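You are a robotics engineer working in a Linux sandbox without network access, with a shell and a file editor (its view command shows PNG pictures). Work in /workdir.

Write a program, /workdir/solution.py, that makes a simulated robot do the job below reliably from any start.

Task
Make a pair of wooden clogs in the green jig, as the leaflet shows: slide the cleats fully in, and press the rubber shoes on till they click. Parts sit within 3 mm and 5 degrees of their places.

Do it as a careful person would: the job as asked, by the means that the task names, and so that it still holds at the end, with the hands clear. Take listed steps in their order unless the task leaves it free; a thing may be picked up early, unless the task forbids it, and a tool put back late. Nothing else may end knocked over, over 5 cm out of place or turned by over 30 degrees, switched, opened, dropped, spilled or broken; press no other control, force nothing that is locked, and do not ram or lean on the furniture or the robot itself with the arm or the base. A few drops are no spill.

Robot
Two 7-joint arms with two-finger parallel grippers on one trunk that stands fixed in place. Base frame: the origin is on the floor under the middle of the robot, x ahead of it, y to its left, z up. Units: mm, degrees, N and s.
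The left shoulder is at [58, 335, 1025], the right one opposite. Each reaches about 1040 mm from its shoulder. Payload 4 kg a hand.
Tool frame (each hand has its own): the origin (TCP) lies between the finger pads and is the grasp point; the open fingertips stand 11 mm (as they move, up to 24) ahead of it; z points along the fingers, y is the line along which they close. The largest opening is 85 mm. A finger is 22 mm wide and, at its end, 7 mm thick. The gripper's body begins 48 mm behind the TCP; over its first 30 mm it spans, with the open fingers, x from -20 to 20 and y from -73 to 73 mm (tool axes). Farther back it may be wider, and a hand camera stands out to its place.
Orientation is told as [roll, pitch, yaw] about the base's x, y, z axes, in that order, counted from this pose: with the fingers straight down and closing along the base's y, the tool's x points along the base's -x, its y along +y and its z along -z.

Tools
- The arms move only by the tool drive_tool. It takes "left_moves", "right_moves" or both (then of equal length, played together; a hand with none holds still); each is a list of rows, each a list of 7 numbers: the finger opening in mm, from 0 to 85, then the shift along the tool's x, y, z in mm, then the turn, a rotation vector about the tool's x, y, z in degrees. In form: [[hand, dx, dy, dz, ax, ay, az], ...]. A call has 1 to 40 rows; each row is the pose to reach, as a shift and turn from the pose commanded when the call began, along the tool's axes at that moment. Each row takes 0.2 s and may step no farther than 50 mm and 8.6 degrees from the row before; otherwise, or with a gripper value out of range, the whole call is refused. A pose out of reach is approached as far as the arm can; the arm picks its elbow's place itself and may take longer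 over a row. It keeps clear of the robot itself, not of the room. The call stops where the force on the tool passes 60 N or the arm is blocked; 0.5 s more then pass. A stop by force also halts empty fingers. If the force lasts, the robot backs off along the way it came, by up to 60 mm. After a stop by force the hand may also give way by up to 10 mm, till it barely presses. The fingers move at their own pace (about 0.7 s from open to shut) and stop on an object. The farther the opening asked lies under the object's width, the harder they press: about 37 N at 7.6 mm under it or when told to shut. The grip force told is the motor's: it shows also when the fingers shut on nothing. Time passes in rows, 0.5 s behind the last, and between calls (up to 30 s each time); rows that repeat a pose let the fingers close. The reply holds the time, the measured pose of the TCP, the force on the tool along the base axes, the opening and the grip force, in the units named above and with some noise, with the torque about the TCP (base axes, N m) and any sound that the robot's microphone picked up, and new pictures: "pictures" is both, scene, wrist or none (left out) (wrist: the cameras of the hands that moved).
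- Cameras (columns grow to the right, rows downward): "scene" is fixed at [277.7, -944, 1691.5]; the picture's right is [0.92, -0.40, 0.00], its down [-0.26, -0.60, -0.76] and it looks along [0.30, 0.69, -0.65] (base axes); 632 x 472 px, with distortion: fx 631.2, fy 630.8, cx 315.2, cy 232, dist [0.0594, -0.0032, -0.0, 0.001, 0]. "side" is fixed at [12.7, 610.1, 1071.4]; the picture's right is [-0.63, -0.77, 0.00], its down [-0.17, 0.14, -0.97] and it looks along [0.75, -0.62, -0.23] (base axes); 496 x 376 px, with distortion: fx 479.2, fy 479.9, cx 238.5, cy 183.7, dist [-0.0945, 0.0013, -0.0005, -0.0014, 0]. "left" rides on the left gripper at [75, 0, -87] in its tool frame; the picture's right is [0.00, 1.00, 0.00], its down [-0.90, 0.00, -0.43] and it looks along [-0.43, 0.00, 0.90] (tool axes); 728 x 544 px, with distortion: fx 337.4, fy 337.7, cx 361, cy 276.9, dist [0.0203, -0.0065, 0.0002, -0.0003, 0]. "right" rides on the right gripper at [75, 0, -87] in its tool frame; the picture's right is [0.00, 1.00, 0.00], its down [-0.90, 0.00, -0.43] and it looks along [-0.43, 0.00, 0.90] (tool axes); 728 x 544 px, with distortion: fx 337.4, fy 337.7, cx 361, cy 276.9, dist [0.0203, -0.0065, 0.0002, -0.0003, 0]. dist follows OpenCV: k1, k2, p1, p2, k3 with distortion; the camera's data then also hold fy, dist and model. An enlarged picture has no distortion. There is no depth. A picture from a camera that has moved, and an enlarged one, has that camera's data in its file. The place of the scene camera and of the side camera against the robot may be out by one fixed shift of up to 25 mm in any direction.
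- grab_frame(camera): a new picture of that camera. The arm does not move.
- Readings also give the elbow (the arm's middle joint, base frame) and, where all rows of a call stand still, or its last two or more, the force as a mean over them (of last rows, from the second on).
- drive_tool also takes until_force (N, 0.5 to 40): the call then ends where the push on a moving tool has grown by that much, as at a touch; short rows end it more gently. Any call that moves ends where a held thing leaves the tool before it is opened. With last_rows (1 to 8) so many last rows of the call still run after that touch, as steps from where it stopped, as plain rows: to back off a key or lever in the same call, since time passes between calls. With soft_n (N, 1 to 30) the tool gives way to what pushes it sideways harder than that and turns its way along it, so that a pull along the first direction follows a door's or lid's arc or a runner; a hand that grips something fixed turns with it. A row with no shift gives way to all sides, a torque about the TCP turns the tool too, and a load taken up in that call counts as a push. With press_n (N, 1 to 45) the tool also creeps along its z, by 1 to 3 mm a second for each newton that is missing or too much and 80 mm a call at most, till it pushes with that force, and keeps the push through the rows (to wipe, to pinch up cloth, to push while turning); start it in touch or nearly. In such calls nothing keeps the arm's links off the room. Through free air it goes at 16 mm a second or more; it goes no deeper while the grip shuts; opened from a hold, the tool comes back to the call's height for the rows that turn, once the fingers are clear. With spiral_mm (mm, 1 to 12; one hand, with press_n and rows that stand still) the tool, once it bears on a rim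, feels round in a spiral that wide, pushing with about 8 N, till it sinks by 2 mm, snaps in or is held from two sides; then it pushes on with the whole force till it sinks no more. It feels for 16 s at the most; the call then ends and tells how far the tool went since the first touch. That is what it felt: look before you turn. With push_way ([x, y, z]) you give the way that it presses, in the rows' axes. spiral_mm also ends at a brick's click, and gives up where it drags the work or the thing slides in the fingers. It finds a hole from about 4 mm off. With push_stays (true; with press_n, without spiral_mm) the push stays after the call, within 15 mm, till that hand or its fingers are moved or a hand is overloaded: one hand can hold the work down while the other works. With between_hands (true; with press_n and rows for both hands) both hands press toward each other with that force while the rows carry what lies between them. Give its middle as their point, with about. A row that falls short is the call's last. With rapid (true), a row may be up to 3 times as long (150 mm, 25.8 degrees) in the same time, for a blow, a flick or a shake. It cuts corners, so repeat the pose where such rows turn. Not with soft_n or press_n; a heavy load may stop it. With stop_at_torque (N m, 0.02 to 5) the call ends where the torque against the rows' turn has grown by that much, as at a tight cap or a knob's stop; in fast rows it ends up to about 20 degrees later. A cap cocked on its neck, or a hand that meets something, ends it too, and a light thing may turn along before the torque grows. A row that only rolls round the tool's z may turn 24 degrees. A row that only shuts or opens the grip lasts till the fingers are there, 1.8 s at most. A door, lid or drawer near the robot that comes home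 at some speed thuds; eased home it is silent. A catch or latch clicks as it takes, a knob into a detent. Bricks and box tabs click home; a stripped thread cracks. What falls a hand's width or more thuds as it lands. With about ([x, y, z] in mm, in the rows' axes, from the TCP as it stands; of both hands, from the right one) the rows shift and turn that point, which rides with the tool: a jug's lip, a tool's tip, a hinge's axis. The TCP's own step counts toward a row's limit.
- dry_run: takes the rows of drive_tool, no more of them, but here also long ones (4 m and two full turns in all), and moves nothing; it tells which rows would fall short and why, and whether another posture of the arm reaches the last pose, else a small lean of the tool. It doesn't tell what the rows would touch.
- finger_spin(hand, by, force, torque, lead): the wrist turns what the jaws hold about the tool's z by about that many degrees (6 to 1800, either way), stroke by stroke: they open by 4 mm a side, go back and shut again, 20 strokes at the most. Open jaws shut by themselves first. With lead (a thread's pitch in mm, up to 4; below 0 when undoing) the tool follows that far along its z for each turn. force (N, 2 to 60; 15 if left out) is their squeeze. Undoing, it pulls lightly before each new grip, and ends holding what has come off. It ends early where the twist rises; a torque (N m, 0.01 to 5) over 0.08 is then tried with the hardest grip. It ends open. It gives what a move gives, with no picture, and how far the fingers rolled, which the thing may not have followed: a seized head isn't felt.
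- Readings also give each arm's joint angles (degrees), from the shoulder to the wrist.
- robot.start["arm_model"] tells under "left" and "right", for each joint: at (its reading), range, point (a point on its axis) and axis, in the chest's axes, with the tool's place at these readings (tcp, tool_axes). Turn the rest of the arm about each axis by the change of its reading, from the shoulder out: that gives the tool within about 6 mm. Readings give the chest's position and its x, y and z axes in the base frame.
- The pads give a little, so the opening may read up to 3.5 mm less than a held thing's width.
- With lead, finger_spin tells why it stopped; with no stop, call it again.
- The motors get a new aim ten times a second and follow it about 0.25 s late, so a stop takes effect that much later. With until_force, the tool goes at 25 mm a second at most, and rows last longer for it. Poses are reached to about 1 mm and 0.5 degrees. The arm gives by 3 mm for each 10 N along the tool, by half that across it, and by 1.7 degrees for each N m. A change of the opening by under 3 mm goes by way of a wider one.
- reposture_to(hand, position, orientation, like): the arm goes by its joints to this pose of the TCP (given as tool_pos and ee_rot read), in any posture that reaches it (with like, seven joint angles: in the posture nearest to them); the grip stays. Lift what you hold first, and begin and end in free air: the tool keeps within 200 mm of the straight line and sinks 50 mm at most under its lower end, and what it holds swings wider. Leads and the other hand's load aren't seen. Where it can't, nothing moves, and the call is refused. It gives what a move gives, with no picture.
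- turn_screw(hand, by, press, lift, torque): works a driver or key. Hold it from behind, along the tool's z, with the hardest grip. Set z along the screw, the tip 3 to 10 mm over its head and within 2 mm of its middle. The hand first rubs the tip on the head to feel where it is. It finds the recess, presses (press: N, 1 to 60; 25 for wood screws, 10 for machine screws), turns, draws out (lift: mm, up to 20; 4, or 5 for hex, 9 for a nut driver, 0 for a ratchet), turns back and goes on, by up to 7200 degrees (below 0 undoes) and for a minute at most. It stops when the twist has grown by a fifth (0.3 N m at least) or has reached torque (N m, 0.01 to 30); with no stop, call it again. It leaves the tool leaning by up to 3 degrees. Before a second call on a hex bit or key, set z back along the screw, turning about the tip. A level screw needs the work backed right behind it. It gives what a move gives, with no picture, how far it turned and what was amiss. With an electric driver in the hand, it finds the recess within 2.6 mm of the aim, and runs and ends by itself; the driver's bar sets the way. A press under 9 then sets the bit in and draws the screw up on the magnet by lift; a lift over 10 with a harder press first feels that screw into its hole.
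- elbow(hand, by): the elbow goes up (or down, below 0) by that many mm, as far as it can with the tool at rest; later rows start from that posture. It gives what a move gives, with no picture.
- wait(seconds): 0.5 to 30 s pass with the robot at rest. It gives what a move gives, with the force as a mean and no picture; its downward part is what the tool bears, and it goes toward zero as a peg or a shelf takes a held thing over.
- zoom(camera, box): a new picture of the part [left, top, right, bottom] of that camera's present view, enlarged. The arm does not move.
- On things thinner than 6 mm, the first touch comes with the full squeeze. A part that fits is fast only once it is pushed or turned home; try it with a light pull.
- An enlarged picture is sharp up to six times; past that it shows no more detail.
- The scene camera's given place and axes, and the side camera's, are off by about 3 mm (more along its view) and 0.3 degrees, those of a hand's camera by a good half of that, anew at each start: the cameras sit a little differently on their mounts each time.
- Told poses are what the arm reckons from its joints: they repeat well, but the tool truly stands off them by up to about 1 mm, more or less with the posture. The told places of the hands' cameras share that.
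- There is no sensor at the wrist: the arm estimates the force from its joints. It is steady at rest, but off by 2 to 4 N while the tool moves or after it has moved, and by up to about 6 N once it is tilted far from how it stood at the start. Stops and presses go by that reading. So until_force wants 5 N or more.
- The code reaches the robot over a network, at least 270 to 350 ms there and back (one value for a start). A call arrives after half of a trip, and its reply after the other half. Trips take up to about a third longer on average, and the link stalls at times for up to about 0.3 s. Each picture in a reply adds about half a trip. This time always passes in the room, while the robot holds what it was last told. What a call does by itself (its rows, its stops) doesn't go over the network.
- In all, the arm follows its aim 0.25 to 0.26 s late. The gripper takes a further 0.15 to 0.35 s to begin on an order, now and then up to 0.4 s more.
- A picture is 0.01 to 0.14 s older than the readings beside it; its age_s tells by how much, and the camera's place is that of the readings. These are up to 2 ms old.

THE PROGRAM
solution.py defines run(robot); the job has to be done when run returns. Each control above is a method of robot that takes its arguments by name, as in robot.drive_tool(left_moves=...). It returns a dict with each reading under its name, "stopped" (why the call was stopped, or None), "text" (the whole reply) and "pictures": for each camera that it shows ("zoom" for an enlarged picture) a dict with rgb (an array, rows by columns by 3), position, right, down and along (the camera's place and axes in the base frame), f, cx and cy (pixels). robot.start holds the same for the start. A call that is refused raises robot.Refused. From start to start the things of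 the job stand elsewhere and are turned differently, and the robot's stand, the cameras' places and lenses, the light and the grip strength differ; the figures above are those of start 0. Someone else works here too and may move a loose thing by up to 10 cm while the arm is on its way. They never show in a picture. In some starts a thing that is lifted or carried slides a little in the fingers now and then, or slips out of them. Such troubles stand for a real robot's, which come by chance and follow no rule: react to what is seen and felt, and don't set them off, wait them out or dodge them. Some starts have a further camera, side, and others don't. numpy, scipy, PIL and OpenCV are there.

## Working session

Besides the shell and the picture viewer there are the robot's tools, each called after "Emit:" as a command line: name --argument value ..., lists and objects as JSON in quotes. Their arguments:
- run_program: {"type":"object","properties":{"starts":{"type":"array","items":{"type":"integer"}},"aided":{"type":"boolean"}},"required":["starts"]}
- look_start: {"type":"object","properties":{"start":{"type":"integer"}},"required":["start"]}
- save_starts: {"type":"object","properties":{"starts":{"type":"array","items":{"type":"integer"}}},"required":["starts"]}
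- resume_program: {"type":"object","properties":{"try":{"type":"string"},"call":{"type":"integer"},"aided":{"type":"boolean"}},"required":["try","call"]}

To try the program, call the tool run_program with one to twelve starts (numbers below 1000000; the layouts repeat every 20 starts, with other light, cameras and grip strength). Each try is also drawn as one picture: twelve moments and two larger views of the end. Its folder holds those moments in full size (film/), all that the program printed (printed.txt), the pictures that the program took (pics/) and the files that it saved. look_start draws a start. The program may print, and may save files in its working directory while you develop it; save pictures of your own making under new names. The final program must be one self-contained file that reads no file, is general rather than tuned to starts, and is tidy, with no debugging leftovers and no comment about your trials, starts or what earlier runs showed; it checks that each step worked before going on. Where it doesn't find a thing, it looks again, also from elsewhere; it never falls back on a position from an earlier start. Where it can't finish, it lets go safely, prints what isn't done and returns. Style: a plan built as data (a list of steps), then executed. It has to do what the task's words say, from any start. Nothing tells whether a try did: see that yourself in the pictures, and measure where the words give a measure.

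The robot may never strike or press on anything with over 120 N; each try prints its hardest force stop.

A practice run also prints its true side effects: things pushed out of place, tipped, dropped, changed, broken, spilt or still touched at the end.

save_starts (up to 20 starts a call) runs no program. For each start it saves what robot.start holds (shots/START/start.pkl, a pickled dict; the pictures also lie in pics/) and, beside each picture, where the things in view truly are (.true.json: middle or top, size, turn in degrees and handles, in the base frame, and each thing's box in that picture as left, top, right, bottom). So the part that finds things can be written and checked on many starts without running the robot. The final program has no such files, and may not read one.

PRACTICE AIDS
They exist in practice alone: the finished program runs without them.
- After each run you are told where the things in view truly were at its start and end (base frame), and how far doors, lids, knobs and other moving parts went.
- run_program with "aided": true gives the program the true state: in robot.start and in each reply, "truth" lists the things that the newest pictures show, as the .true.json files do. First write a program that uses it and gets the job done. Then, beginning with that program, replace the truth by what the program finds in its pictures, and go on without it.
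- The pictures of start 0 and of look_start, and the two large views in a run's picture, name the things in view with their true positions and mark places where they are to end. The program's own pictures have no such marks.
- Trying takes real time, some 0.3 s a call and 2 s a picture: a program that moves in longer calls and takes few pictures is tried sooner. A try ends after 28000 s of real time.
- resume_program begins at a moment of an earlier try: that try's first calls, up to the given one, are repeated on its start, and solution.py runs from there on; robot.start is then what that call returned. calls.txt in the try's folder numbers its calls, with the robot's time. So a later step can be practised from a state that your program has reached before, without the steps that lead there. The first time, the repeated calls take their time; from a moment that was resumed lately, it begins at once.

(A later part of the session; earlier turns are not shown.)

View /tmp/m.png

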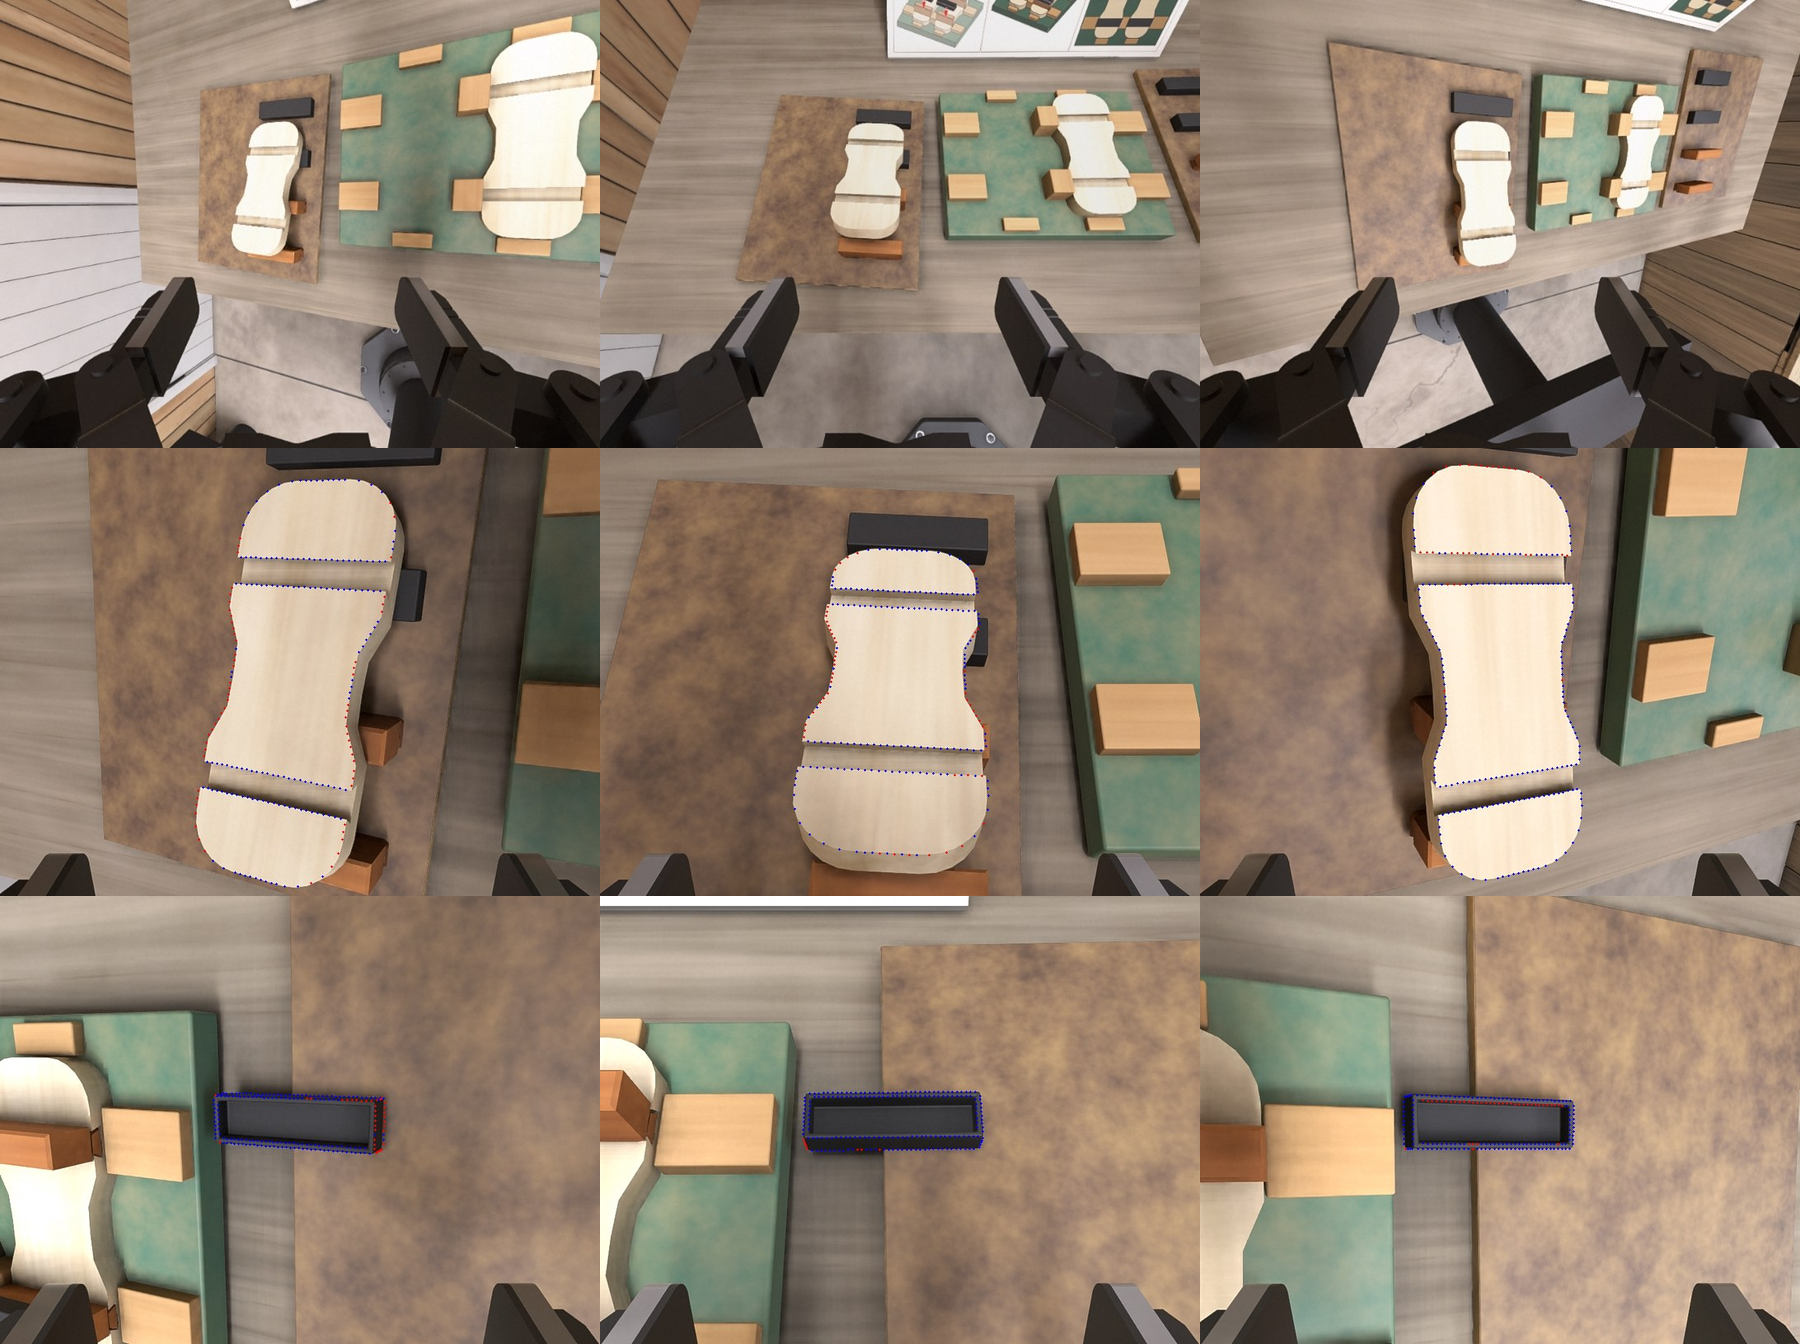

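```bash
cd /workdir && wc -l src/*.py && cat src/a_geom.py src/b_vision.py
```

```text
  265 src/a_geom.py
  289 src/b_vision.py
  163 src/c_hand.py
  166 src/d_bench.py
  471 src/e_fitter.py
   76 src/z_debug.py
 1430 total
"""Assembles a pair of clogs in the green jig: soles in, cleats slid home, rubber shoes pressed on.

Everything is located by fitting 3-D edge models to the pictures of the hand cameras. The hands
work with the camera on the far side and lean toward the robot, so that a held part and its place
show in one picture. Poses are 4x4 matrices; units are mm, degrees and N.
"""
from collections import namedtuple
from contextlib import suppress
from functools import lru_cache
from itertools import product

import cv2
import numpy as np
from scipy.spatial.transform import Rotation

X, Y, Z = np.eye(3)
inv = np.linalg.inv


# ---------------------------------------------------------------- poses

def shift(x=0.0, y=0.0, z=0.0):
    pose = np.eye(4)
    pose[:3, 3] = x, y, z
    return pose


def turn(rotvec):
    pose = np.eye(4)
    pose[:3, :3] = Rotation.from_rotvec(rotvec, degrees=True).as_matrix()
    return pose


def from_step(step):
    """The pose for a shift and a rotation vector."""
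    return shift(*step[:3]) @ turn(step[3:])


def to_step(pose):
    return np.r_[pose[:3, 3], Rotation.from_matrix(pose[:3, :3]).as_rotvec(degrees=True)]


def apply(pose, points):
    return np.asarray(points, float) @ pose[:3, :3].T + pose[:3, 3]


def level(pose):
    """The pose with its tilt taken out."""
    return shift(*pose[:3, 3]) @ turn(Z * np.degrees(np.arctan2(pose[1, 0], pose[0, 0])))


def tilt(pose):
    return np.degrees(np.arccos(np.clip(pose[2, 2], -1, 1)))


def frame(origin, y, z):
    """The pose with this y axis whose z axis comes nearest to the given way."""
    pose = shift(*origin)
    x = unit(np.cross(y, z))
    pose[:3, :3] = np.c_[x, y, np.cross(x, y)]
    return pose


def at_height(pose, z):
    return shift(z=z - pose[2, 3]) @ pose


def gap(a, b):
    """The distance and the angle between two poses."""
    step = to_step(inv(a) @ b)
    return np.linalg.norm(step[:3]), np.linalg.norm(step[3:])


def between(a, b, share):
    pose = a @ turn(share * to_step(inv(a) @ b)[3:])
    pose[:3, 3] = a[:3, 3] + share * (b[:3, 3] - a[:3, 3])
    return pose


def around(pose, *choices):
    """The poses for every mix of the choices along and about its six axes, the nearest first."""
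    return [pose @ from_step(step) for step in sorted(product(*choices), key=np.linalg.norm)]


def unit(vectors):
    return vectors / np.maximum(np.linalg.norm(vectors, axis=-1, keepdims=True), 1e-9)


def dot(a, b):
    return (a * b).sum(-1)


# ---------------------------------------------------------------- shapes

def box(x0, x1, y0, y1, z0, z1):
    """A solid, as its pose and half sizes."""
    low, high = np.array([x0, y0, z0], float), np.array([x1, y1, z1], float)
    return shift(*(low + high) / 2), abs(high - low) / 2


def placed(pose, solids):
    return [(pose @ middle, half) for middle, half in solids]


def inside(points, solids, margin=0.0):
    """Which points lie in one of the solids, grown by the margin."""
    mask = np.zeros(points.shape[:-1], bool)
    for pose, half in solids:
        mask |= (abs((points - pose[:3, 3]) @ pose[:3, :3]) < half + margin).all(-1)
    return mask


def grid(*steps):
    return np.stack(np.meshgrid(*steps, indexing="ij"), -1)


def samples(solids, spacing=5.0, most=7):
    """Points that fill the solids."""
    points = []
    for pose, half in solids:
        counts = np.minimum(np.ceil(2 * half / spacing).astype(int) + 1, most)
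        points.append(apply(pose, grid(*map(np.linspace, -half, half, counts)).reshape(-1, 3)))
    return np.concatenate(points)


def rectangle(x0, x1, y0, y1):
    (x0, x1), (y0, y1) = sorted((x0, x1)), sorted((y0, y1))
    return [(x0, y0), (x1, y0), (x1, y1), (x0, y1)]


def rim(outline, z, upper=90, lower=0, faint=False):
    """The edges of a counter-clockwise outline, between faces whose normals rise by these angles."""
    edges = []
    for a, b in zip(outline, [*outline[1:], outline[0]]):
        out = unit(np.array([b[1] - a[1], a[0] - b[0], 0.0]))
        normals = [out * np.cos(rise) + Z * np.sin(rise) for rise in np.radians([upper, lower])]
        edges.append((np.r_[a, z], np.r_[b, z], *normals, faint))
    return edges


def corners(x, y, z0, z1):
    """The upright edges of a block with these half sizes."""
    return [(np.array([i * x, j * y, z0]), np.array([i * x, j * y, z1]), i * X, j * Y, False)
            for i, j in product((-1, 1), repeat=2)]


class Shape:
    """Points along the edges of a thing, the solids that it is made of, and the box round them all."""

    def __init__(self, edges, solids, spacing=2.5):
        rows = []
        for a, b, first, second, faint in edges:
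            length = np.linalg.norm(b - a)
            inset = min(0.5, 2.0 / length)
            for k in np.linspace(inset, 1 - inset, max(1, round(length / spacing) - 1)):
                rows.append((a + k * (b - a), (b - a) / length, first, second, faint))
        self.points, self.ways, self.first, self.second, self.faint = map(np.array, zip(*rows))
        self.solids = solids
        filling = samples(solids) if solids else self.points
        self.middle, self.half = box(*np.c_[filling.min(0), filling.max(0)].ravel())


# The jig's frame lies on the table under its middle; x runs along the soles, y along the cleats.
PLATE_TOP, RUNWAY_TOP, END_STOP_TOP, CENTRE_STOP_TOP = 24.0, 34.0, 32.0, 46.0
NEST_Y, GROOVE_X = 47.6, 46.0
# A part's frame lies under its middle; the fingers close along its y.
SOLE_HEIGHT, GROOVE_FLOOR, CLEAT_HEIGHT, SHOE_HEIGHT, SHOE_DEPTH = 16.0, 10.0, 32.0, 13.0, 7.8
BOARD_TOP = 9.0


def jig_shape():
    blocks = [(-104.9, 104.9, -129.9, 129.9, 0, PLATE_TOP)]
    for i in (-1, 1):
        x = i * GROOVE_X
        blocks.append((x - 14.85, x + 14.85, -11.85, 11.85, PLATE_TOP, CENTRE_STOP_TOP))
        for j in (-1, 1):
            y = j * NEST_Y
            blocks.append((x - 15.85, x + 15.85, j * 83.4, j * 128.0, PLATE_TOP, RUNWAY_TOP))
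            blocks.append((i * 85.9, i * 100.8, y - 19.85, y + 19.85, PLATE_TOP, END_STOP_TOP))
    edges = [edge for block in blocks for edge in rim(rectangle(*block[:4]), block[5])]
    return Shape(edges, [box(*block) for block in blocks], spacing=4.0)


def sole_shape():
    arc = [(62.1 + 23 * np.cos(a), 12.1 + 23 * np.sin(a)) for a in np.radians(range(0, 91, 15))]
    end = [(51.9, -35.1), *[(x, -y) for x, y in arc[::-1]], *arc, (51.9, 35.1)]
    half = [(40.1, -35.1), (40.1, 35.1), (30, 35.1), (13.3, 27.85), (-13.3, 27.85), (-30, 35.1)]
    outlines = [end, [(-x, -y) for x, y in end], half + [(-x, -y) for x, y in half]]
    pieces = [(24, 40.1, 35, SOLE_HEIGHT), (40.1, 51.9, 35, GROOVE_FLOOR),
              (51.9, 69, 35, SOLE_HEIGHT), (69, 78, 29, SOLE_HEIGHT), (78, 85, 20, SOLE_HEIGHT)]
    solids = [box(-40.1, 40.1, -27.8, 27.8, 0, SOLE_HEIGHT)]
    solids += [box(i * x0, i * x1, -y, y, 0, z) for x0, x1, y, z in pieces for i in (-1, 1)]
    return Shape([edge for outline in outlines for edge in rim(outline, SOLE_HEIGHT)], solids)


def cleat_shape():
    edges = (rim(rectangle(-8, 8, -35, 35), CLEAT_HEIGHT - 1.5, 45, 0)
             + rim(rectangle(-6.5, 6.5, -33.5, 33.5), CLEAT_HEIGHT, 90, 45, faint=True)
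             + rim(rectangle(-8, 8, -35, 35), 6.5, 0, -90, faint=True)[1::2]
             + rim(rectangle(-7.8, 7.8, -33, 33), 0.3, 0, -90)[1::2]
             + corners(8, 35, 7.5, CLEAT_HEIGHT - 1.5))
    return Shape(edges, [box(-8, 8, -35, 35, 0, CLEAT_HEIGHT)], spacing=2.0)


def shoe_shape():
    outline = rectangle(-10.55, 10.55, -37.65, 37.65)
    hollow = rim(rectangle(-8.5, 8.5, -35.5, 35.5), 0.0, 180, 180, faint=True)
    edges = rim(outline, SHOE_HEIGHT) + rim(outline, 0.2, 0, -90) + corners(10.6, 37.7, 0, SHOE_HEIGHT) + hollow
    return Shape(edges, [box(-11, 11, -38, 38, 0, SHOE_HEIGHT)], spacing=2.0)


JIG, SOLE, CLEAT, SHOE = jig_shape(), sole_shape(), cleat_shape(), shoe_shape()


# ---------------------------------------------------------------- the gripper, in the tool frame

FULLY_OPEN = 85.0
CAMERA_MOUNT = np.array([[0, -0.9029, -0.4299, 75.0], [1, 0, 0, 0],
                         [0, -0.4299, 0.9029, -87.0], [0, 0, 0, 1]])


def fingertip(opening):
    """How far the fingertips stand ahead of the TCP: they swing forward as they close."""
    sine = 0.643 - (FULLY_OPEN - opening) / 114.3
    return 11.0 + 57.15 * (np.sqrt(1 - sine * sine) - 0.766)


def link(a, b, width, thickness):
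    """A bar between two points (y, z) of the fingers' plane."""
    (y0, z0), (y1, z1) = a, b
    pose = shift(0, (y0 + y1) / 2, (z0 + z1) / 2) @ turn(X * np.degrees(np.arctan2(y0 - y1, z1 - z0)))
    return pose, np.array([width, thickness, np.hypot(y1 - y0, z1 - z0) + thickness]) / 2


def gripper_solids(opening):
    inner, tip = opening / 2, fingertip(opening)
    finger = [box(-11, 11, inner, inner + 7.5, tip - 38, tip),
              box(-8, 8, inner + 7, inner + 14, tip - 45, tip - 12),
              link((inner + 8, tip - 44), (inner + 25, tip - 50), 17, 12),
              link((inner + 7, tip - 45), (12.7, -78), 39, 12),
              link((inner + 25, tip - 50), (inner * 0.6 + 38, -88), 27, 12)]
    return finger + placed(turn(Z * 180), finger) + [box(-37, 37, -22, 22, -140, -61)]


@lru_cache
def hand_points(opening, width):
    """Points that fill the gripper, camera and wrist, as the fingers close from an opening to a width."""
    behind = [box(-37, 37, -37, 37, -140, -78), box(30, 105, -25, 25, -200, -72), box(-45, 45, -45, 45, -310, -140)]
    return samples(gripper_solids(opening) + gripper_solids(width + 3) + behind)


def pads_shape():
    """The edges of the open finger pads that the hand camera sees."""
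    inner, tip = FULLY_OPEN / 2, fingertip(FULLY_OPEN)
    edges = []
    for j in (-1, 1):
        lines = [((-6, inner, tip), (6, inner, tip), -j * Y, Z),
                 ((-11, inner, tip - 32), (-11, inner, tip - 6), -j * Y, -X),
                 ((9.6, inner - 0.5, tip - 1.5), (9.6, inner + 8, tip - 1.5), X, Z)]
        edges += [(np.multiply(a, (1, j, 1)), np.multiply(b, (1, j, 1)), *normals, False)
                  for a, b, *normals in lines]
    return Shape(edges, [], spacing=0.7)


PADS = pads_shape()


# ---------------------------------------------------------------- pictures

# White has to count as light even in an overexposed picture.
BRIGHTEST = 190.0


def hue(colours):
    """Redness and yellowness, on a log scale."""
    return -np.diff(np.log(colours + 8))


def hidden(points, eye, solids, margin):
    """Which points have a solid, grown by the margin, between them and the eye."""
    mask = np.zeros(len(points), bool)
    for pose, half in solids:
        start = (points - pose[:3, 3]) @ pose[:3, :3]
        way = (eye - pose[:3, 3]) @ pose[:3, :3] - start
        way[abs(way) < 1e-9] = 1e-9
        a, b = (-half - margin - start) / way, (half + margin - start) / way
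        mask |= np.maximum(np.minimum(a, b).max(1), 0) < np.minimum(np.maximum(a, b).min(1), 1)
    return mask


class Fit(namedtuple("Fit", "pose support count evidence")):
    """A fitted pose, the share of its visible edge points that the pictures bear out, their number,
    and by how many those for it outnumber those against it."""

    def good(self, support=0.65, count=25):
        return self.support >= support and self.count >= count


class View:
    """A picture of a hand camera, with the camera's pose, the gripper that stands in its way, and its
    colour cast: the hue of the table, which is the median hue of a picture taken from high up."""

    def __init__(self, picture, camera, gripper, cast):
        self.image = picture["rgb"].astype(np.float32)
        self.camera, self.eye, self.gripper = camera, camera[:3, 3], gripper
        self.focal = np.array([picture["f"], picture.get("fy", picture["f"])])
        self.centre = np.array([picture["cx"], picture["cy"]])
        self.distortion = picture.get("dist", np.zeros(5))
        self.size = np.array(self.image.shape[1::-1])
        self.brightness = min(np.median(self.image[:self.size[1] // 2, :, 1]), BRIGHTEST)
        self.cast = np.median(hue(self.image), axis=(0, 1)) if cast is None else cast

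    def project(self, points):
        local = (points - self.eye) @ self.camera[:3, :3]
        x, y = np.moveaxis(local[..., :2] / np.maximum(local[..., 2:], 1.0), -1, 0).clip(-2, 2)
        k1, k2, p1, p2, k3 = self.distortion
        r2 = x * x + y * y
        radial = 1 + r2 * (k1 + r2 * (k2 + r2 * k3))
        bent = [x * radial + 2 * p1 * x * y + p2 * (r2 + 2 * x * x),
                y * radial + 2 * p2 * x * y + p1 * (r2 + 2 * y * y)]
        return np.stack(bent, -1) * self.focal + self.centre

    def colours(self, pixels):
        """The colours at a grid of pixel positions."""
        pixels = pixels.astype(np.float32)
        return cv2.remap(self.image, pixels[..., 0], pixels[..., 1], cv2.INTER_CUBIC,
                         borderMode=cv2.BORDER_REPLICATE).clip(0, 255)

    def in_frame(self, pixels):
        return ((pixels > 4) & (pixels < self.size - 5)).all(-1)

    def shows(self, points, solids=(), margin=1.5):
        return self.in_frame(self.project(points)) & ~hidden(points, self.eye, [*self.gripper, *solids], margin)

    def edge_points(self, shape, pose, solids=(), margin=1.5):
        """The visible edge points of a shape: their numbers, their pixels, and the edges' normals there."""
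        points = apply(pose, shape.points)
        sight = unit(self.eye - points) @ pose[:3, :3]
        facing = np.sort([dot(shape.first, sight), dot(shape.second, sight)], axis=0)
        near = np.linalg.norm(self.eye - points, axis=1) < 0.55 * self.focal[0]
        # An edge is left out where the one beside it would blur into it.
        clear = np.where(shape.second[:, 2] < -0.5, facing[1] > 0.15, facing[1] > 0) & (near | ~shape.faint)
        keep = np.flatnonzero(clear)
        keep = keep[self.shows(points[keep], solids, margin)]
        keep = keep[~hidden(points[keep], self.eye, placed(pose, shape.solids), -0.6)]
        pixels = self.project(points[keep])
        along = unit(self.project(points[keep] + 0.2 * shape.ways[keep] @ pose[:3, :3].T) - pixels)
        return keep, pixels, along[:, ::-1] * (1, -1)

    def nearest_edges(self, pixels, normals, reach):
        """How far along each normal the picture's edge lies, and whether there is one."""
        steps = np.arange(-reach - 1.5, reach + 1.6, 0.25)
        lines = pixels[:, None] + steps[:, None] * normals[:, None]
        along = normals[:, None, ::-1] * (1, -1)
        profile = sum(self.colours(lines + k * along) for k in (-2, -0.7, 0.7, 2)) / 4
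        slope = np.linalg.norm(profile[:, 6:] - profile[:, :-6], axis=2)
        level = profile[:, 3:-3].mean(2)
        before, here, after = slope[:, :-2], slope[:, 1:-1], slope[:, 2:]
        steps = steps[4:-4]
        peaks = (here >= before) & (here > after) & (here > 3 + 0.03 * level[:, 1:-1])
        merit = peaks * np.sqrt(here) * np.exp(-(steps / reach) ** 2)
        rows, best = np.arange(len(pixels)), merit.argmax(1)
        a, b, c = before[rows, best], here[rows, best], after[rows, best]
        return steps[best] + 0.125 * np.clip((a - c) / np.minimum(a - 2 * b + c, -1e-6), -2, 2), merit.max(1) > 0

    def misfit(self, shape, pose, reach, solids, margin):
        """For each visible edge point: how a step of the pose moves it, how far off the picture's edge
        lies, whether there is one, and whether its own edge runs along the shape's y."""
        keep, pixels, normals = self.edge_points(shape, pose, solids, margin)
        offsets, found = self.nearest_edges(pixels, normals, reach) if len(keep) else (np.zeros(0), keep > 0)
        slopes = [dot(self.project(apply(pose @ from_step(0.01 * step), shape.points[keep])) - pixels, normals) / 0.01
                  for step in np.eye(6)]
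        return np.stack(slopes, 1), offsets, found, abs(shape.ways[keep, 1]) > 0.7

    def tints(self, colours):
        """Brightness against the picture's own, and redness and yellowness against the table's, on a log scale."""
        return np.log((colours[..., 1] + 8) / (self.brightness + 8)), *np.moveaxis(hue(colours) - self.cast, -1, 0)

    def plane(self, centre, radius, scale):
        """The picture laid on a level plane: its points, their colours, and which of them show."""
        steps = np.arange(-radius, radius + scale / 2, scale)
        points = grid(steps, steps, [0.0])[:, :, 0] + centre
        shown = self.shows(points.reshape(-1, 3), margin=2.5).reshape(points.shape[:2])
        return points, self.colours(self.project(points)), shown

    def search(self, shape, height, centre, radius, likeness, most=4, scale=1.5):
        """Rough level poses of a shape near the centre, by its edges at this height and by its colour."""
        points, colours, shown = self.plane(centre + Z * height, radius, scale)
        smooth = cv2.GaussianBlur(np.log(colours + 25), (0, 0), 0.7)
        down, across = np.gradient(smooth, axis=(0, 1))
        edge = ((down + 1j * across) ** 2).sum(-1)
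        edge *= shown * np.minimum(np.sqrt(abs(edge)) / 0.08, 1) / (abs(edge) + 1e-9)
        maps = [cv2.GaussianBlur(part.astype(np.float32), (0, 0), 0.8) for part in (edge.real, edge.imag)]
        like = (likeness(self, colours) * shown).astype(np.float32)
        chosen = (abs(shape.points[:, 2] - height) < 2) & ~shape.faint
        outline, ways = shape.points[chosen], shape.ways[chosen]
        span = np.linalg.norm(outline[:, :2], axis=1).max()
        half, yaws, scores = int(span / scale) + 2, np.arange(-90, 90, min(5.0, 250 / span)), []
        for yaw in yaws:
            cells = (apply(turn(Z * yaw), outline)[:, :2] / scale).round().astype(np.int32) + half
            normals = -(apply(turn(Z * yaw), ways) @ (1, 1j, 0)) ** 2
            kernel, inside = np.zeros((2 * half + 1,) * 2, complex), np.zeros((2 * half + 1,) * 2, np.float32)
            np.add.at(kernel, tuple(cells.T), normals / len(cells))
            cv2.fillConvexPoly(inside, cv2.convexHull(cells[:, ::-1].copy()), 1.0)
            match = [cv2.filter2D(image, -1, weights.astype(np.float32), borderType=cv2.BORDER_CONSTANT)
                     for image, weights in zip([*maps, like], (kernel.real, kernel.imag, inside / inside.sum()))]
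            scores.append((match[0] + match[1]) * match[2])
        scores, poses = np.array(scores), []
        while len(poses) < most and scores.max() > 0.1:
            k, i, j = np.unravel_index(scores.argmax(), scores.shape)
            poses.append(shift(*points[i, j] - Z * height) @ turn(Z * yaws[k]))
            scores[:, np.linalg.norm(points - points[i, j], axis=-1) < 12] = 0
        return poses


def fit(views, shape, start, spread, solids=(), margin=1.5, reaches=(7, 5, 3, 2, 1.5)):
    """Moves a shape onto the edges in the views. spread is how far off the start may be, by axis."""
    pose, stiffness = start, 1 / np.array(spread, float) ** 2
    for reach in reaches:
        misfits = [view.misfit(shape, pose, reach, solids, margin) for view in views]
        slopes, offsets, found, lengthwise = map(np.concatenate, zip(*misfits))
        if len(found) < 6:
            return Fit(pose, 0.0, 0, 0)
        away, step = to_step(inv(start) @ pose), np.zeros(6)
        for scale in (0.6, 0.4, 0.25, 0.25):
            weighted = slopes.T * found / (1 + ((offsets - slopes @ step) / (scale * reach)) ** 2)
            step = np.linalg.solve(weighted @ slopes + np.diag(stiffness), weighted @ offsets - stiffness * away)
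        pose = pose @ from_step(step)
    # The edges along y and the others count alike, however many there are of each.
    agree = found & (abs(offsets - slopes @ step) < 0.8)
    shares = [agree[group].mean() for group in (lengthwise, ~lengthwise) if group.sum() > 2]
    return Fit(pose, sum(shares) / 2, len(agree), 2 * agree.sum() - len(agree))


def best_fit(view, shape, starts, spread, enough, **options):
    """The best fit from these starts; one that stays at the first start is believed more readily."""
    best, best_merit = None, -1.0
    for start in starts:
        found = fit([view], shape, start, spread, **options)
        merit = found.support * found.good(0) - 0.1 * (max(gap(found.pose, starts[0])) > 1.8)
        if merit > best_merit:
            best, best_merit = found, merit
        if best_merit >= enough:
            break
    return best


def coloured_points(views, likeness, centre, radius, solids):
    """The points over the table that have a kind's colour in every view that shows them."""
    steps = np.arange(-radius, radius, 3.0)
    points = grid(steps, steps, np.arange(2, 90, 3.0)).reshape(-1, 3) + centre
    alike = []
    for view in views:
        pixels = view.project(points)
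        column, row = np.clip(pixels.round().astype(int), 0, view.size - 1).T
        alike.append(view.in_frame(pixels) & (likeness(view, cv2.blur(view.image, (3, 3))) > 0.5)[row, column])
    twice = np.sum(alike, axis=0) >= 2
    points, alike = points[twice], np.array(alike)[:, twice]
    shown = np.array([view.shows(points, solids) for view in views])
    return points[((alike & shown).sum(0) >= 2) & (alike | ~shown).all(0)]


def rods(points, shape, most):
    """The middles and ways of the rods of a shape's size that take in the most points."""
    _, _, reach = sizes = np.sort(shape.half) + 1

    def settle(seed):
        members = np.linalg.norm(points - seed, axis=1) < reach
        for _ in range(3):
            middle = points[members].mean(0)
            offsets = points - middle
            way = np.linalg.eigh(offsets[members].T @ offsets[members])[1][:, 2]
            along = offsets @ way
            members = (abs(along) < reach) & (dot(offsets, offsets) - along ** 2 < sizes[:2] @ sizes[:2])
            if not members.any():
                break
        return middle, way, members

    for _ in range(most):
        if len(points) < 100:
            return
        middle, way, members = max(map(settle, points[::1 + len(points) // 120]), key=lambda rod: rod[2].sum())
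        yield middle, way
        points = points[~members]


def find_lying(views, shape, likeness, centre, radius, solids, most):
    """The poses of a shape near the centre, however it lies, from views of it from several sides."""
    length = np.eye(3)[shape.half.argmax()]
    scale = 1.6 if views[0].focal[0] > 500 else 1.0

    def weigh(middle):
        pose = fit(views, shape, middle @ inv(shape.middle), (8, 8, 8, 15, 15, 15), solids, -0.3,
                   scale * np.array([9, 7, 5, 4, 3, 2])).pose
        # The views differ a little among themselves, so each may move the shape a little before it judges.
        fits = [fit([view], shape, pose, (0.7, 0.7, 0.7, 1, 1, 1), solids, -0.3, (2 * scale, 1.5 * scale, 1.5))
                for view in views]
        count = sum(each.count for each in fits)
        return Fit(pose, sum(each.support * each.count for each in fits) / max(count, 1), count,
                   sum(each.evidence for each in fits))

    def best_roll(middle, rolls):
        return max((weigh(middle @ turn(length * roll)) for roll in rolls), key=lambda each: each.evidence)

    found, taken = [], list(solids)
    for origin, way in rods(coloured_points(views, likeness, centre, radius, solids), shape, most):
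        rough = best_roll(frame(origin, way, Z) @ turn(Z * 90 * length[0]), range(-90, 90, 30))
        best = best_roll(rough.pose @ shape.middle, range(0, 360, 90))
        core = apply(best.pose @ shape.middle, np.outer((-0.6, 0, 0.6), length * shape.half))
        body = samples(placed(best.pose, shape.solids))
        rests = body[:, 2].min() < centre[2] + BOARD_TOP + 5 or inside(body, taken, 5).any()
        log('  lying', to_step(best.pose @ shape.middle)[:3], 'top', best.pose[:3, 2], round(best.support, 2), best.count, best.evidence, inside(core, taken).any(), rests)
        if best.good(0.68, 120) and rests and not inside(core, taken).any():
            found.append(best.pose)
            taken += placed(best.pose, shape.solids)
    return found


def ramp(value, low, high):
    return np.clip((value - low) / (high - low), 0, 1)


def jig_likeness(view, colours):
    light, red, yellow = view.tints(colours)
    return ramp(light, 0.4, 0.3) * ramp(red, -0.08, -0.14) * ramp(yellow, -0.06, -0.01)


def sole_likeness(view, colours):
    light, red, yellow = view.tints(colours)
    return ramp(light, 0.1, 0.3) * ramp(red, 0.12, 0.06) * ramp(yellow, 0.17, 0.11)


def cleat_likeness(view, colours):
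    _, red, yellow = view.tints(colours)
    return ramp(red + yellow, 0.33, 0.45)


def shoe_likeness(view, colours):
    light, red, yellow = view.tints(colours)
    return ramp(light, -0.15, -0.45) * ramp(red, -0.2, -0.13) * ramp(yellow, 0.05, -0.05)


def green_patches(view):
    """Where the jig would stand if one of the largest green patches were all of it, or most of it."""
    green = cv2.morphologyEx((jig_likeness(view, cv2.blur(view.image, (5, 5))) > 0.5).astype(np.uint8),
                             cv2.MORPH_OPEN, np.ones((5, 5), np.uint8))
    patches = cv2.findContours(green, cv2.RETR_EXTERNAL, cv2.CHAIN_APPROX_SIMPLE)[0]
    for patch, share in product(sorted(patches, key=cv2.contourArea, reverse=True)[:2], (1.0, 0.8, 0.64)):
        pixels = cv2.convexHull(patch)[:, 0]
        rays = np.c_[(pixels - view.centre) / view.focal, np.ones(len(pixels))] @ view.camera[:3, :3].T
        if len(rays) >= 4 and rays[:, 2].max() < -0.2:
            middle, sides, _ = cv2.minAreaRect((rays[:, :2] / -rays[:, 2:]).astype(np.float32))
            depth = np.sqrt(share * 4 * JIG.half[:2].prod() / np.prod(sides))
            yield view.eye + depth * np.r_[middle, -1] - Z * PLATE_TOP
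```

```bash
cd /workdir && cat src/c_hand.py src/d_bench.py
```

```text
# ---------------------------------------------------------------- hands

TOOL_DOWN = turn(Y * 180)
CAMERA_AHEAD = turn(X * 180)
FREE = np.inf
AHEAD_OF_FINGERS = [182, 90, 546, 362]
OUTWARD = {"left": 1, "right": -1}


class Trouble(Exception):
    """Something went wrong that another attempt may put right."""


class Miss(Trouble):
    """The held part did not go into its place."""


class JigLost(Trouble):
    """The jig has to be looked for from above."""


def leaning(lean):
    """The tool's turn with its camera on the far side and the wrist leaning toward the robot."""
    return turn(-Y * lean) @ CAMERA_AHEAD


class Hand:
    """One arm with its gripper and camera.

    aim is the commanded pose and pose the measured one; load is a held part's pose in the tool frame.
    """

    def __init__(self, robot, side):
        self.robot, self.side, self.out = robot, side, OUTWARD[side]
        self.read(robot.start)
        self.aim, self.grip, self.mount = self.pose, FULLY_OPEN, CAMERA_MOUNT
        self.load, self.clicked, self.cast = None, False, None
        model = robot.start["arm_model"][side]
        chest = np.array(robot.start["chest axes"]).T
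        joints = np.array(model["point"]) @ chest.T + robot.start["chest position"]
        self.shoulder = joints[1]
        self.arm_length = np.linalg.norm(joints[3] - joints[1]) + np.linalg.norm(joints[5] - joints[3])
        self.hand_length = np.linalg.norm(np.subtract(model["tcp"], model["point"][5]))
        self.roll_sign = np.sign(np.dot(model["axis"][6], model["tool_axes"][2]))

    def read(self, reply):
        self.pose = shift(*reply[f"{self.side}_tool_pos"])
        self.pose[:3, :3] = Rotation.from_euler("xyz", reply[f"{self.side}_ee_rot"], degrees=True).as_matrix()
        self.pose = self.pose @ TOOL_DOWN
        self.force = np.array(reply[f"{self.side}_wrist_force"])
        self.opening = reply[f"{self.side}_grip_width"]
        self.joints = list(reply[f"{self.side}_joint angles"])

    def stretch(self, pose):
        """How far the arm is stretched for this pose of the tool, as a share of its length."""
        return np.linalg.norm(apply(pose, -Z * self.hand_length) - self.shoulder) / self.arm_length

    def can_take(self, pose):
        """Whether the arm is likely to reach this pose with its wrist above and its camera not turned back."""
        return pose[2, 2] < -0.4 and pose[1, 1] < 0.2 and max(self.stretch(pose), self.stretch(shift(z=70) @ pose)) < 0.94

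    def can_follow(self, path):
        return "every row is in reach" in self.robot.dry_run(**self.rows(path))["text"]

    def rows(self, path):
        return {f"{self.side}_moves": [[self.grip, *map(float, to_step(inv(self.aim) @ pose))] for pose in path]}

    def play(self, path, **options):
        """Plays poses as rows. Returns whether they ran to their end."""
        for first in range(0, len(path), 40):
            part, origin, opening = path[first:first + 40], self.aim, self.opening
            reply = self.robot.drive_tool(**self.rows(part), pictures="none", **options)
            self.read(reply)
            self.clicked |= any("snap" in line or "click" in line
                                for line in reply["text"].splitlines() if line.startswith("heard"))
            if "on the row's line" in reply["text"]:
                passed = [between(a, b, k) for a, b in zip([origin, *part], part) for k in np.linspace(0, 1, 21)]
                self.aim = min(passed, key=lambda pose: sum(gap(pose, self.pose)))
            else:
                self.aim = self.pose if reply["stopped"] else part[-1]
            if self.load is not None and ("left the tool" in reply["text"] or self.opening < opening - 4):
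                self.load = None
                raise Trouble("the part slipped out of the fingers")
            if reply["stopped"]:
                return False
        return True

    def move(self, *goals, pace=35.0, rest=1, **options):
        """Goes through the goals in straight lines, at no more than pace mm a row."""
        path = []
        for a, b in zip([self.aim, *goals], goals):
            distance, angle = gap(a, b)
            count = max(1, int(np.ceil(1.2 * max(distance / pace, angle / 8.0))))
            shares = np.arange(1, count + 1) / count
            path += [between(a, b, k) for k in shares - 0.03 * np.sin(2 * np.pi * shares)]
        return self.play(path + path[-1:] * rest, **options)

    def nudge(self, offset, **options):
        """Shifts the aim along the base's axes."""
        return self.move(shift(*offset) @ self.aim, **options)

    def travel(self, *goals, slack=10.0, **options):
        """A move through free air, after which the measured pose tells where the aim truly is."""
        arrived = self.move(*goals, **options)
        miss = max(gap(self.aim, self.pose))
        self.aim = between(self.aim, self.pose, 1.0 if miss > 2.5 else 0.25)
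        if not arrived or miss > slack:
            raise Trouble(f"the {self.side} hand could not get where it was sent")

    def bring(self, *goals, **options):
        """Takes the held part through the goals, in free air."""
        self.travel(*(goal @ inv(self.load) for goal in goals), **options)

    def settle_on(self, goal, tolerance, tries=6):
        """Nudges the held part until it is within tolerance of the goal's axes: the joints stick a little."""
        for _ in range(tries):
            error = to_step(inv(goal) @ self.pose @ self.load)
            if (abs(error) < tolerance).all():
                break
            self.move(goal @ from_step(-0.7 * error * np.isfinite(tolerance)) @ inv(goal) @ self.aim)

    def relax(self):
        """Stops pressing: the aim goes back to where the tool is."""
        self.move(self.pose)

    def set_grip(self, opening):
        self.grip, self.load = float(np.clip(opening, 0, FULLY_OPEN)), None
        self.play([self.aim])

    def face_camera_ahead(self):
        """Rolls the tool by half a turn, the way that takes the last joint toward its middle."""
        roll = to_step(inv(self.aim) @ CAMERA_AHEAD)[5]
        roll = min((roll, roll - np.sign(roll) * 360), key=lambda r: abs(self.joints[6] + self.roll_sign * r))
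        self.play([self.aim @ turn(Z * roll * k / 9) for k in range(1, 6)])
        self.play([self.aim @ turn(Z * roll * k / 9) for k in range(1, 5)])

    def reposture(self, pose, joints):
        """Goes to a pose by the joints, in the posture nearest to the given one."""
        angles = Rotation.from_matrix((pose @ TOOL_DOWN)[:3, :3]).as_euler("xyz", degrees=True)
        with suppress(self.robot.Refused):
            self.read(self.robot.reposture_to(hand=self.side, position=pose[:3, 3].tolist(),
                                              orientation=angles.tolist(), like=joints))
            self.aim = self.pose
        log('reposture', self.joints, gap(self.pose, pose))

    def look(self, enlarged=False):
        if enlarged:
            picture = self.robot.zoom(camera=self.side, box=AHEAD_OF_FINGERS)["pictures"]["zoom"]
        else:
            picture = self.robot.grab_frame(camera=self.side)["pictures"][self.side]
        return View(picture, self.pose @ self.mount, placed(self.pose, gripper_solids(self.opening)), self.cast)

    def calibrate(self):
        """Finds how the camera sits on its mount, from the open finger pads in its picture."""
        view = self.look()
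        view.gripper = []
        pads = fit([view], PADS, self.pose, (3, 3, 3, 0.01, 0.01, 0.15), reaches=(10, 8, 5, 3, 2, 1.5))
        log('calibrate', pads.support, (inv(pads.pose) @ view.camera)[:3, 3])
        if pads.good(0.8):
            self.mount = inv(pads.pose) @ view.camera
        return pads.good(0.8)


# ---------------------------------------------------------------- the parts, and ways to hold them

# width is what the fingers span, tip_height how high their tips take hold, carry_height how high
# the part travels, and slide how far out of its place it is still caught in it.
Kind = namedtuple("Kind", "name shape likeness width tip_height carry_height slide")
SOLES = Kind("sole", SOLE, sole_likeness, 55.6, 2.5, 57.0, 0.0)
CLEATS = Kind("cleat", CLEAT, cleat_likeness, 70.0, 16.0, 52.0, 68.0)
SHOES = Kind("shoe", SHOE, shoe_likeness, 76.0, 2.5, 82.0, 0.0)

# row is -1 for the groove nearer to the robot and 1 for the farther one. offer brings the held
# part to its place and lines it up; seat pushes it home.
Step = namedtuple("Step", "kind side row offer seat")


class Hold(namedtuple("Hold", "part grip width opening")):
    """A part's pose, the tool's pose in its frame, its width between the pads, and their opening on the way."""

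    @property
    def tool(self):
        return self.part @ self.grip


def openings(width):
    """The fingers' opening for taking a thing of this width, and a tighter one for where room is short."""
    return sorted({min(width + room, FULLY_OPEN) for room in (13, 6)}, reverse=True)


def facing(part, like):
    """Of the two ways round that a part can be taken, the one nearer to a given pose."""
    return min((part, part @ turn(Z * 180)), key=lambda pose: gap(pose, like)[1])


def working_holds(kind, part):
    """The holds in which a part can be fitted, the most upright first."""
    for opening, lean in product(openings(kind.width), range(15, 46, 3)):
        sine, cosine = np.sin(np.radians(lean)), np.cos(np.radians(lean))
        tip = kind.tip_height + 9 * sine
        middle = tip / 2 + kind.shape.half[2]
        grip = shift(z=middle) @ leaning(lean) @ shift(z=(middle - tip) / cosine - fingertip(kind.width))
        yield Hold(facing(part, np.eye(4)), grip, kind.width, opening)


def any_holds(shape, part):
    """The holds in which a part can be lifted as it lies, the firmest first."""
    found = []
    for (middle, half), axis, sign in product(placed(part, shape.solids), range(3), (1, -1)):
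        closing, width = sign * middle[:3, axis], 2 * half[axis]
        if width > FULLY_OPEN - 4 or abs(closing[2]) > 0.7:
            continue
        face = apply(middle, grid(*([0] if k == axis else np.arange(1 - half[k], half[k], 2) for k in range(3))))
        for lean, x, depth in product(range(-30, 61, 15), (0, -4, 4, -8, 8, -20, 20), (8, 4, 0, -4, -8)):
            tips = frame(middle[:3, 3], closing, -Z) @ turn(Y * lean) @ shift(x, 0, depth)
            local = apply(inv(tips), face)
            touched = face[(abs(local[..., 0]) < 10) & (local[..., 2] < -1.5)]
            if len(touched) >= 10:
                lever = np.linalg.norm(touched.mean(0) - (part @ shape.middle)[:3, 3])
                grip = inv(part) @ tips @ shift(z=-fingertip(width))
                found += [(min(len(touched), 50) - lever - abs(lean - 15) / 10 + 2 * (opening - width),
                           Hold(part, grip, width, opening)) for opening in openings(width)]
    return [hold for _, hold in sorted(found, key=lambda pair: -pair[0])]


def resting_poses(kind, spot):
    """Ways to set a part down near a spot: upright, else on its side with its top in reach, else on its back."""
    rolls = (0,) if kind is SOLES else (0, -90, 180)
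    for roll, yaw, x, end in product(rolls, (0, 30, -30, 60, -60, 90, -90), (0, -50, 50), (0, 180)):
        lie = turn(Z * yaw) @ turn(Y * roll) @ turn(Z * end)
        yield spot @ shift(x, 0, abs(lie[2, :3]) @ kind.shape.half) @ lie @ inv(kind.shape.middle)


def way_out(tool):
    """The steepest way up that leads straight out from between the pads."""
    return frame(tool[:3, 3], tool[:3, 1], Z)[:3, 2]


def has_room(hold, obstacles, floor):
    """Whether the hand can come down to a hold and close without touching anything."""
    points = apply(hold.tool, hand_points(hold.opening, hold.width))
    return points[:, 2].min() > floor + 0.5 and not any(
        inside(points + lift * way_out(hold.tool), [solid], 1.0).any()
        for lift in (0, 8, 16, 30, 50) for solid in obstacles)


# ---------------------------------------------------------------- the bench

class Bench:
    """The jig's pose and, for each finished step, its part's pose in the jig's frame."""

    def __init__(self):
        self.jig, self.fitted = None, {}

    def over_table(self, height):
        return self.jig[2, 3] + height

    def base(self, step):
        """The finished step whose part takes up this step's part."""
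        kind, row = {"sole": (None, 0), "cleat": (SOLES, 0), "shoe": (CLEATS, step.row)}[step.kind.name]
        return next((done for done in self.fitted if done[:3] == (kind, step.side, row)), None)

    def place(self, step):
        """Where a step's part belongs, in the base frame."""
        if step.kind is SOLES:
            return self.jig @ shift(0, OUTWARD[step.side] * NEST_Y, PLATE_TOP)
        seat = (shift(step.row * GROOVE_X, 0, GROOVE_FLOOR) if step.kind is CLEATS
                else shift(z=CLEAT_HEIGHT - SHOE_DEPTH))
        return self.jig @ level(self.fitted[self.base(step)]) @ seat

    def offset(self, step, part):
        """How far a part is ahead, outward and above its place, and by what angle it is turned."""
        place = self.place(step)
        return *((inv(place) @ part)[:3, 3] * (1, OUTWARD[step.side], 1)), gap(place, facing(part, place))[1]

    def is_caught(self, step, part):
        """Whether a part is so far in its place that it must not be lifted."""
        x, y, z, angle = self.offset(step, part)
        return abs(x) < 2.5 and -2.5 < y < 2.5 + step.kind.slide and abs(z) < 5 and angle < 6

    def accept(self, step, part, slack):
        """Counts the step as finished if its part is no more than slack short of its place."""
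        x, y, z, angle = self.offset(step, part)
        log('ACCEPT?', np.array([x, y, z, angle]), slack)
        if abs(x) < 2.5 and -2.5 < y < slack and abs(z) < 3 and angle < 4:
            self.fitted[step] = inv(self.jig) @ facing(part, self.jig)
        return step in self.fitted

    def work(self, but=None):
        """The solids of the fitted parts, in the jig's frame."""
        return [solid for step, pose in self.fitted.items() if step != but
                for solid in placed(pose, step.kind.shape.solids)]

    def solids(self, but=None):
        """The solids of the jig and the fitted parts, in the base frame."""
        return placed(self.jig, JIG.solids + self.work(but))

    def find_jig(self, view, solids):
        """Looks for the jig all over a picture. Returns whether it is found."""
        for centre in green_patches(view) if self.jig is None else [self.jig[:3, 3]]:
            for start in view.search(JIG, RUNWAY_TOP, centre, 230, jig_likeness, most=3):
                jig = fit([view], JIG, start, (20, 20, 20, 0.2, 0.2, 5), solids + placed(start, self.work()),
                          reaches=(10, 8, 5, 3, 2, 1.5))
                log('find jig', to_step(jig.pose), round(jig.support, 2), jig.count)
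                if jig.good(0.72, 150):
                    self.jig = jig.pose
                    return True
        return False

    def track_jig(self, view, solids):
        """Measures the jig anew, as it stands loose on the table."""
        starts = around(level(self.jig), (0, -5, 5), (0, -5, 5), [0], [0], [0], (0, -3, 3))
        solids = solids + placed(self.jig, self.work())
        jig = best_fit(view, JIG, starts, (2, 2, 2, 0.15, 0.15, 0.5), 0.7, solids=solids, margin=1.0)
        log('  jig', to_step(jig.pose), round(jig.support, 2), jig.count)
        self.shown = [(JIG, jig.pose, solids, 1.0)]  # debug
        if not jig.good(0.55, 40):
            show(view, self.shown, 'jiglost')
            raise JigLost("the jig is not where it was")
        self.jig = jig.pose

    def measure(self, view, step, pose, solids=(), spread=(2, 2, 2, 1, 1, 2)):
        """Fits a step's part in the jig."""
        part = fit([view], step.kind.shape, pose, spread, [*solids, *self.solids(but=step)], margin=-0.3)
        log('  measure', step.kind.name, to_step(inv(self.jig) @ part.pose), round(part.support, 2), part.count)
        self.shown.append((step.kind.shape, part.pose, [*solids, *self.solids(but=step)], -0.3))  # debug
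        return part
```

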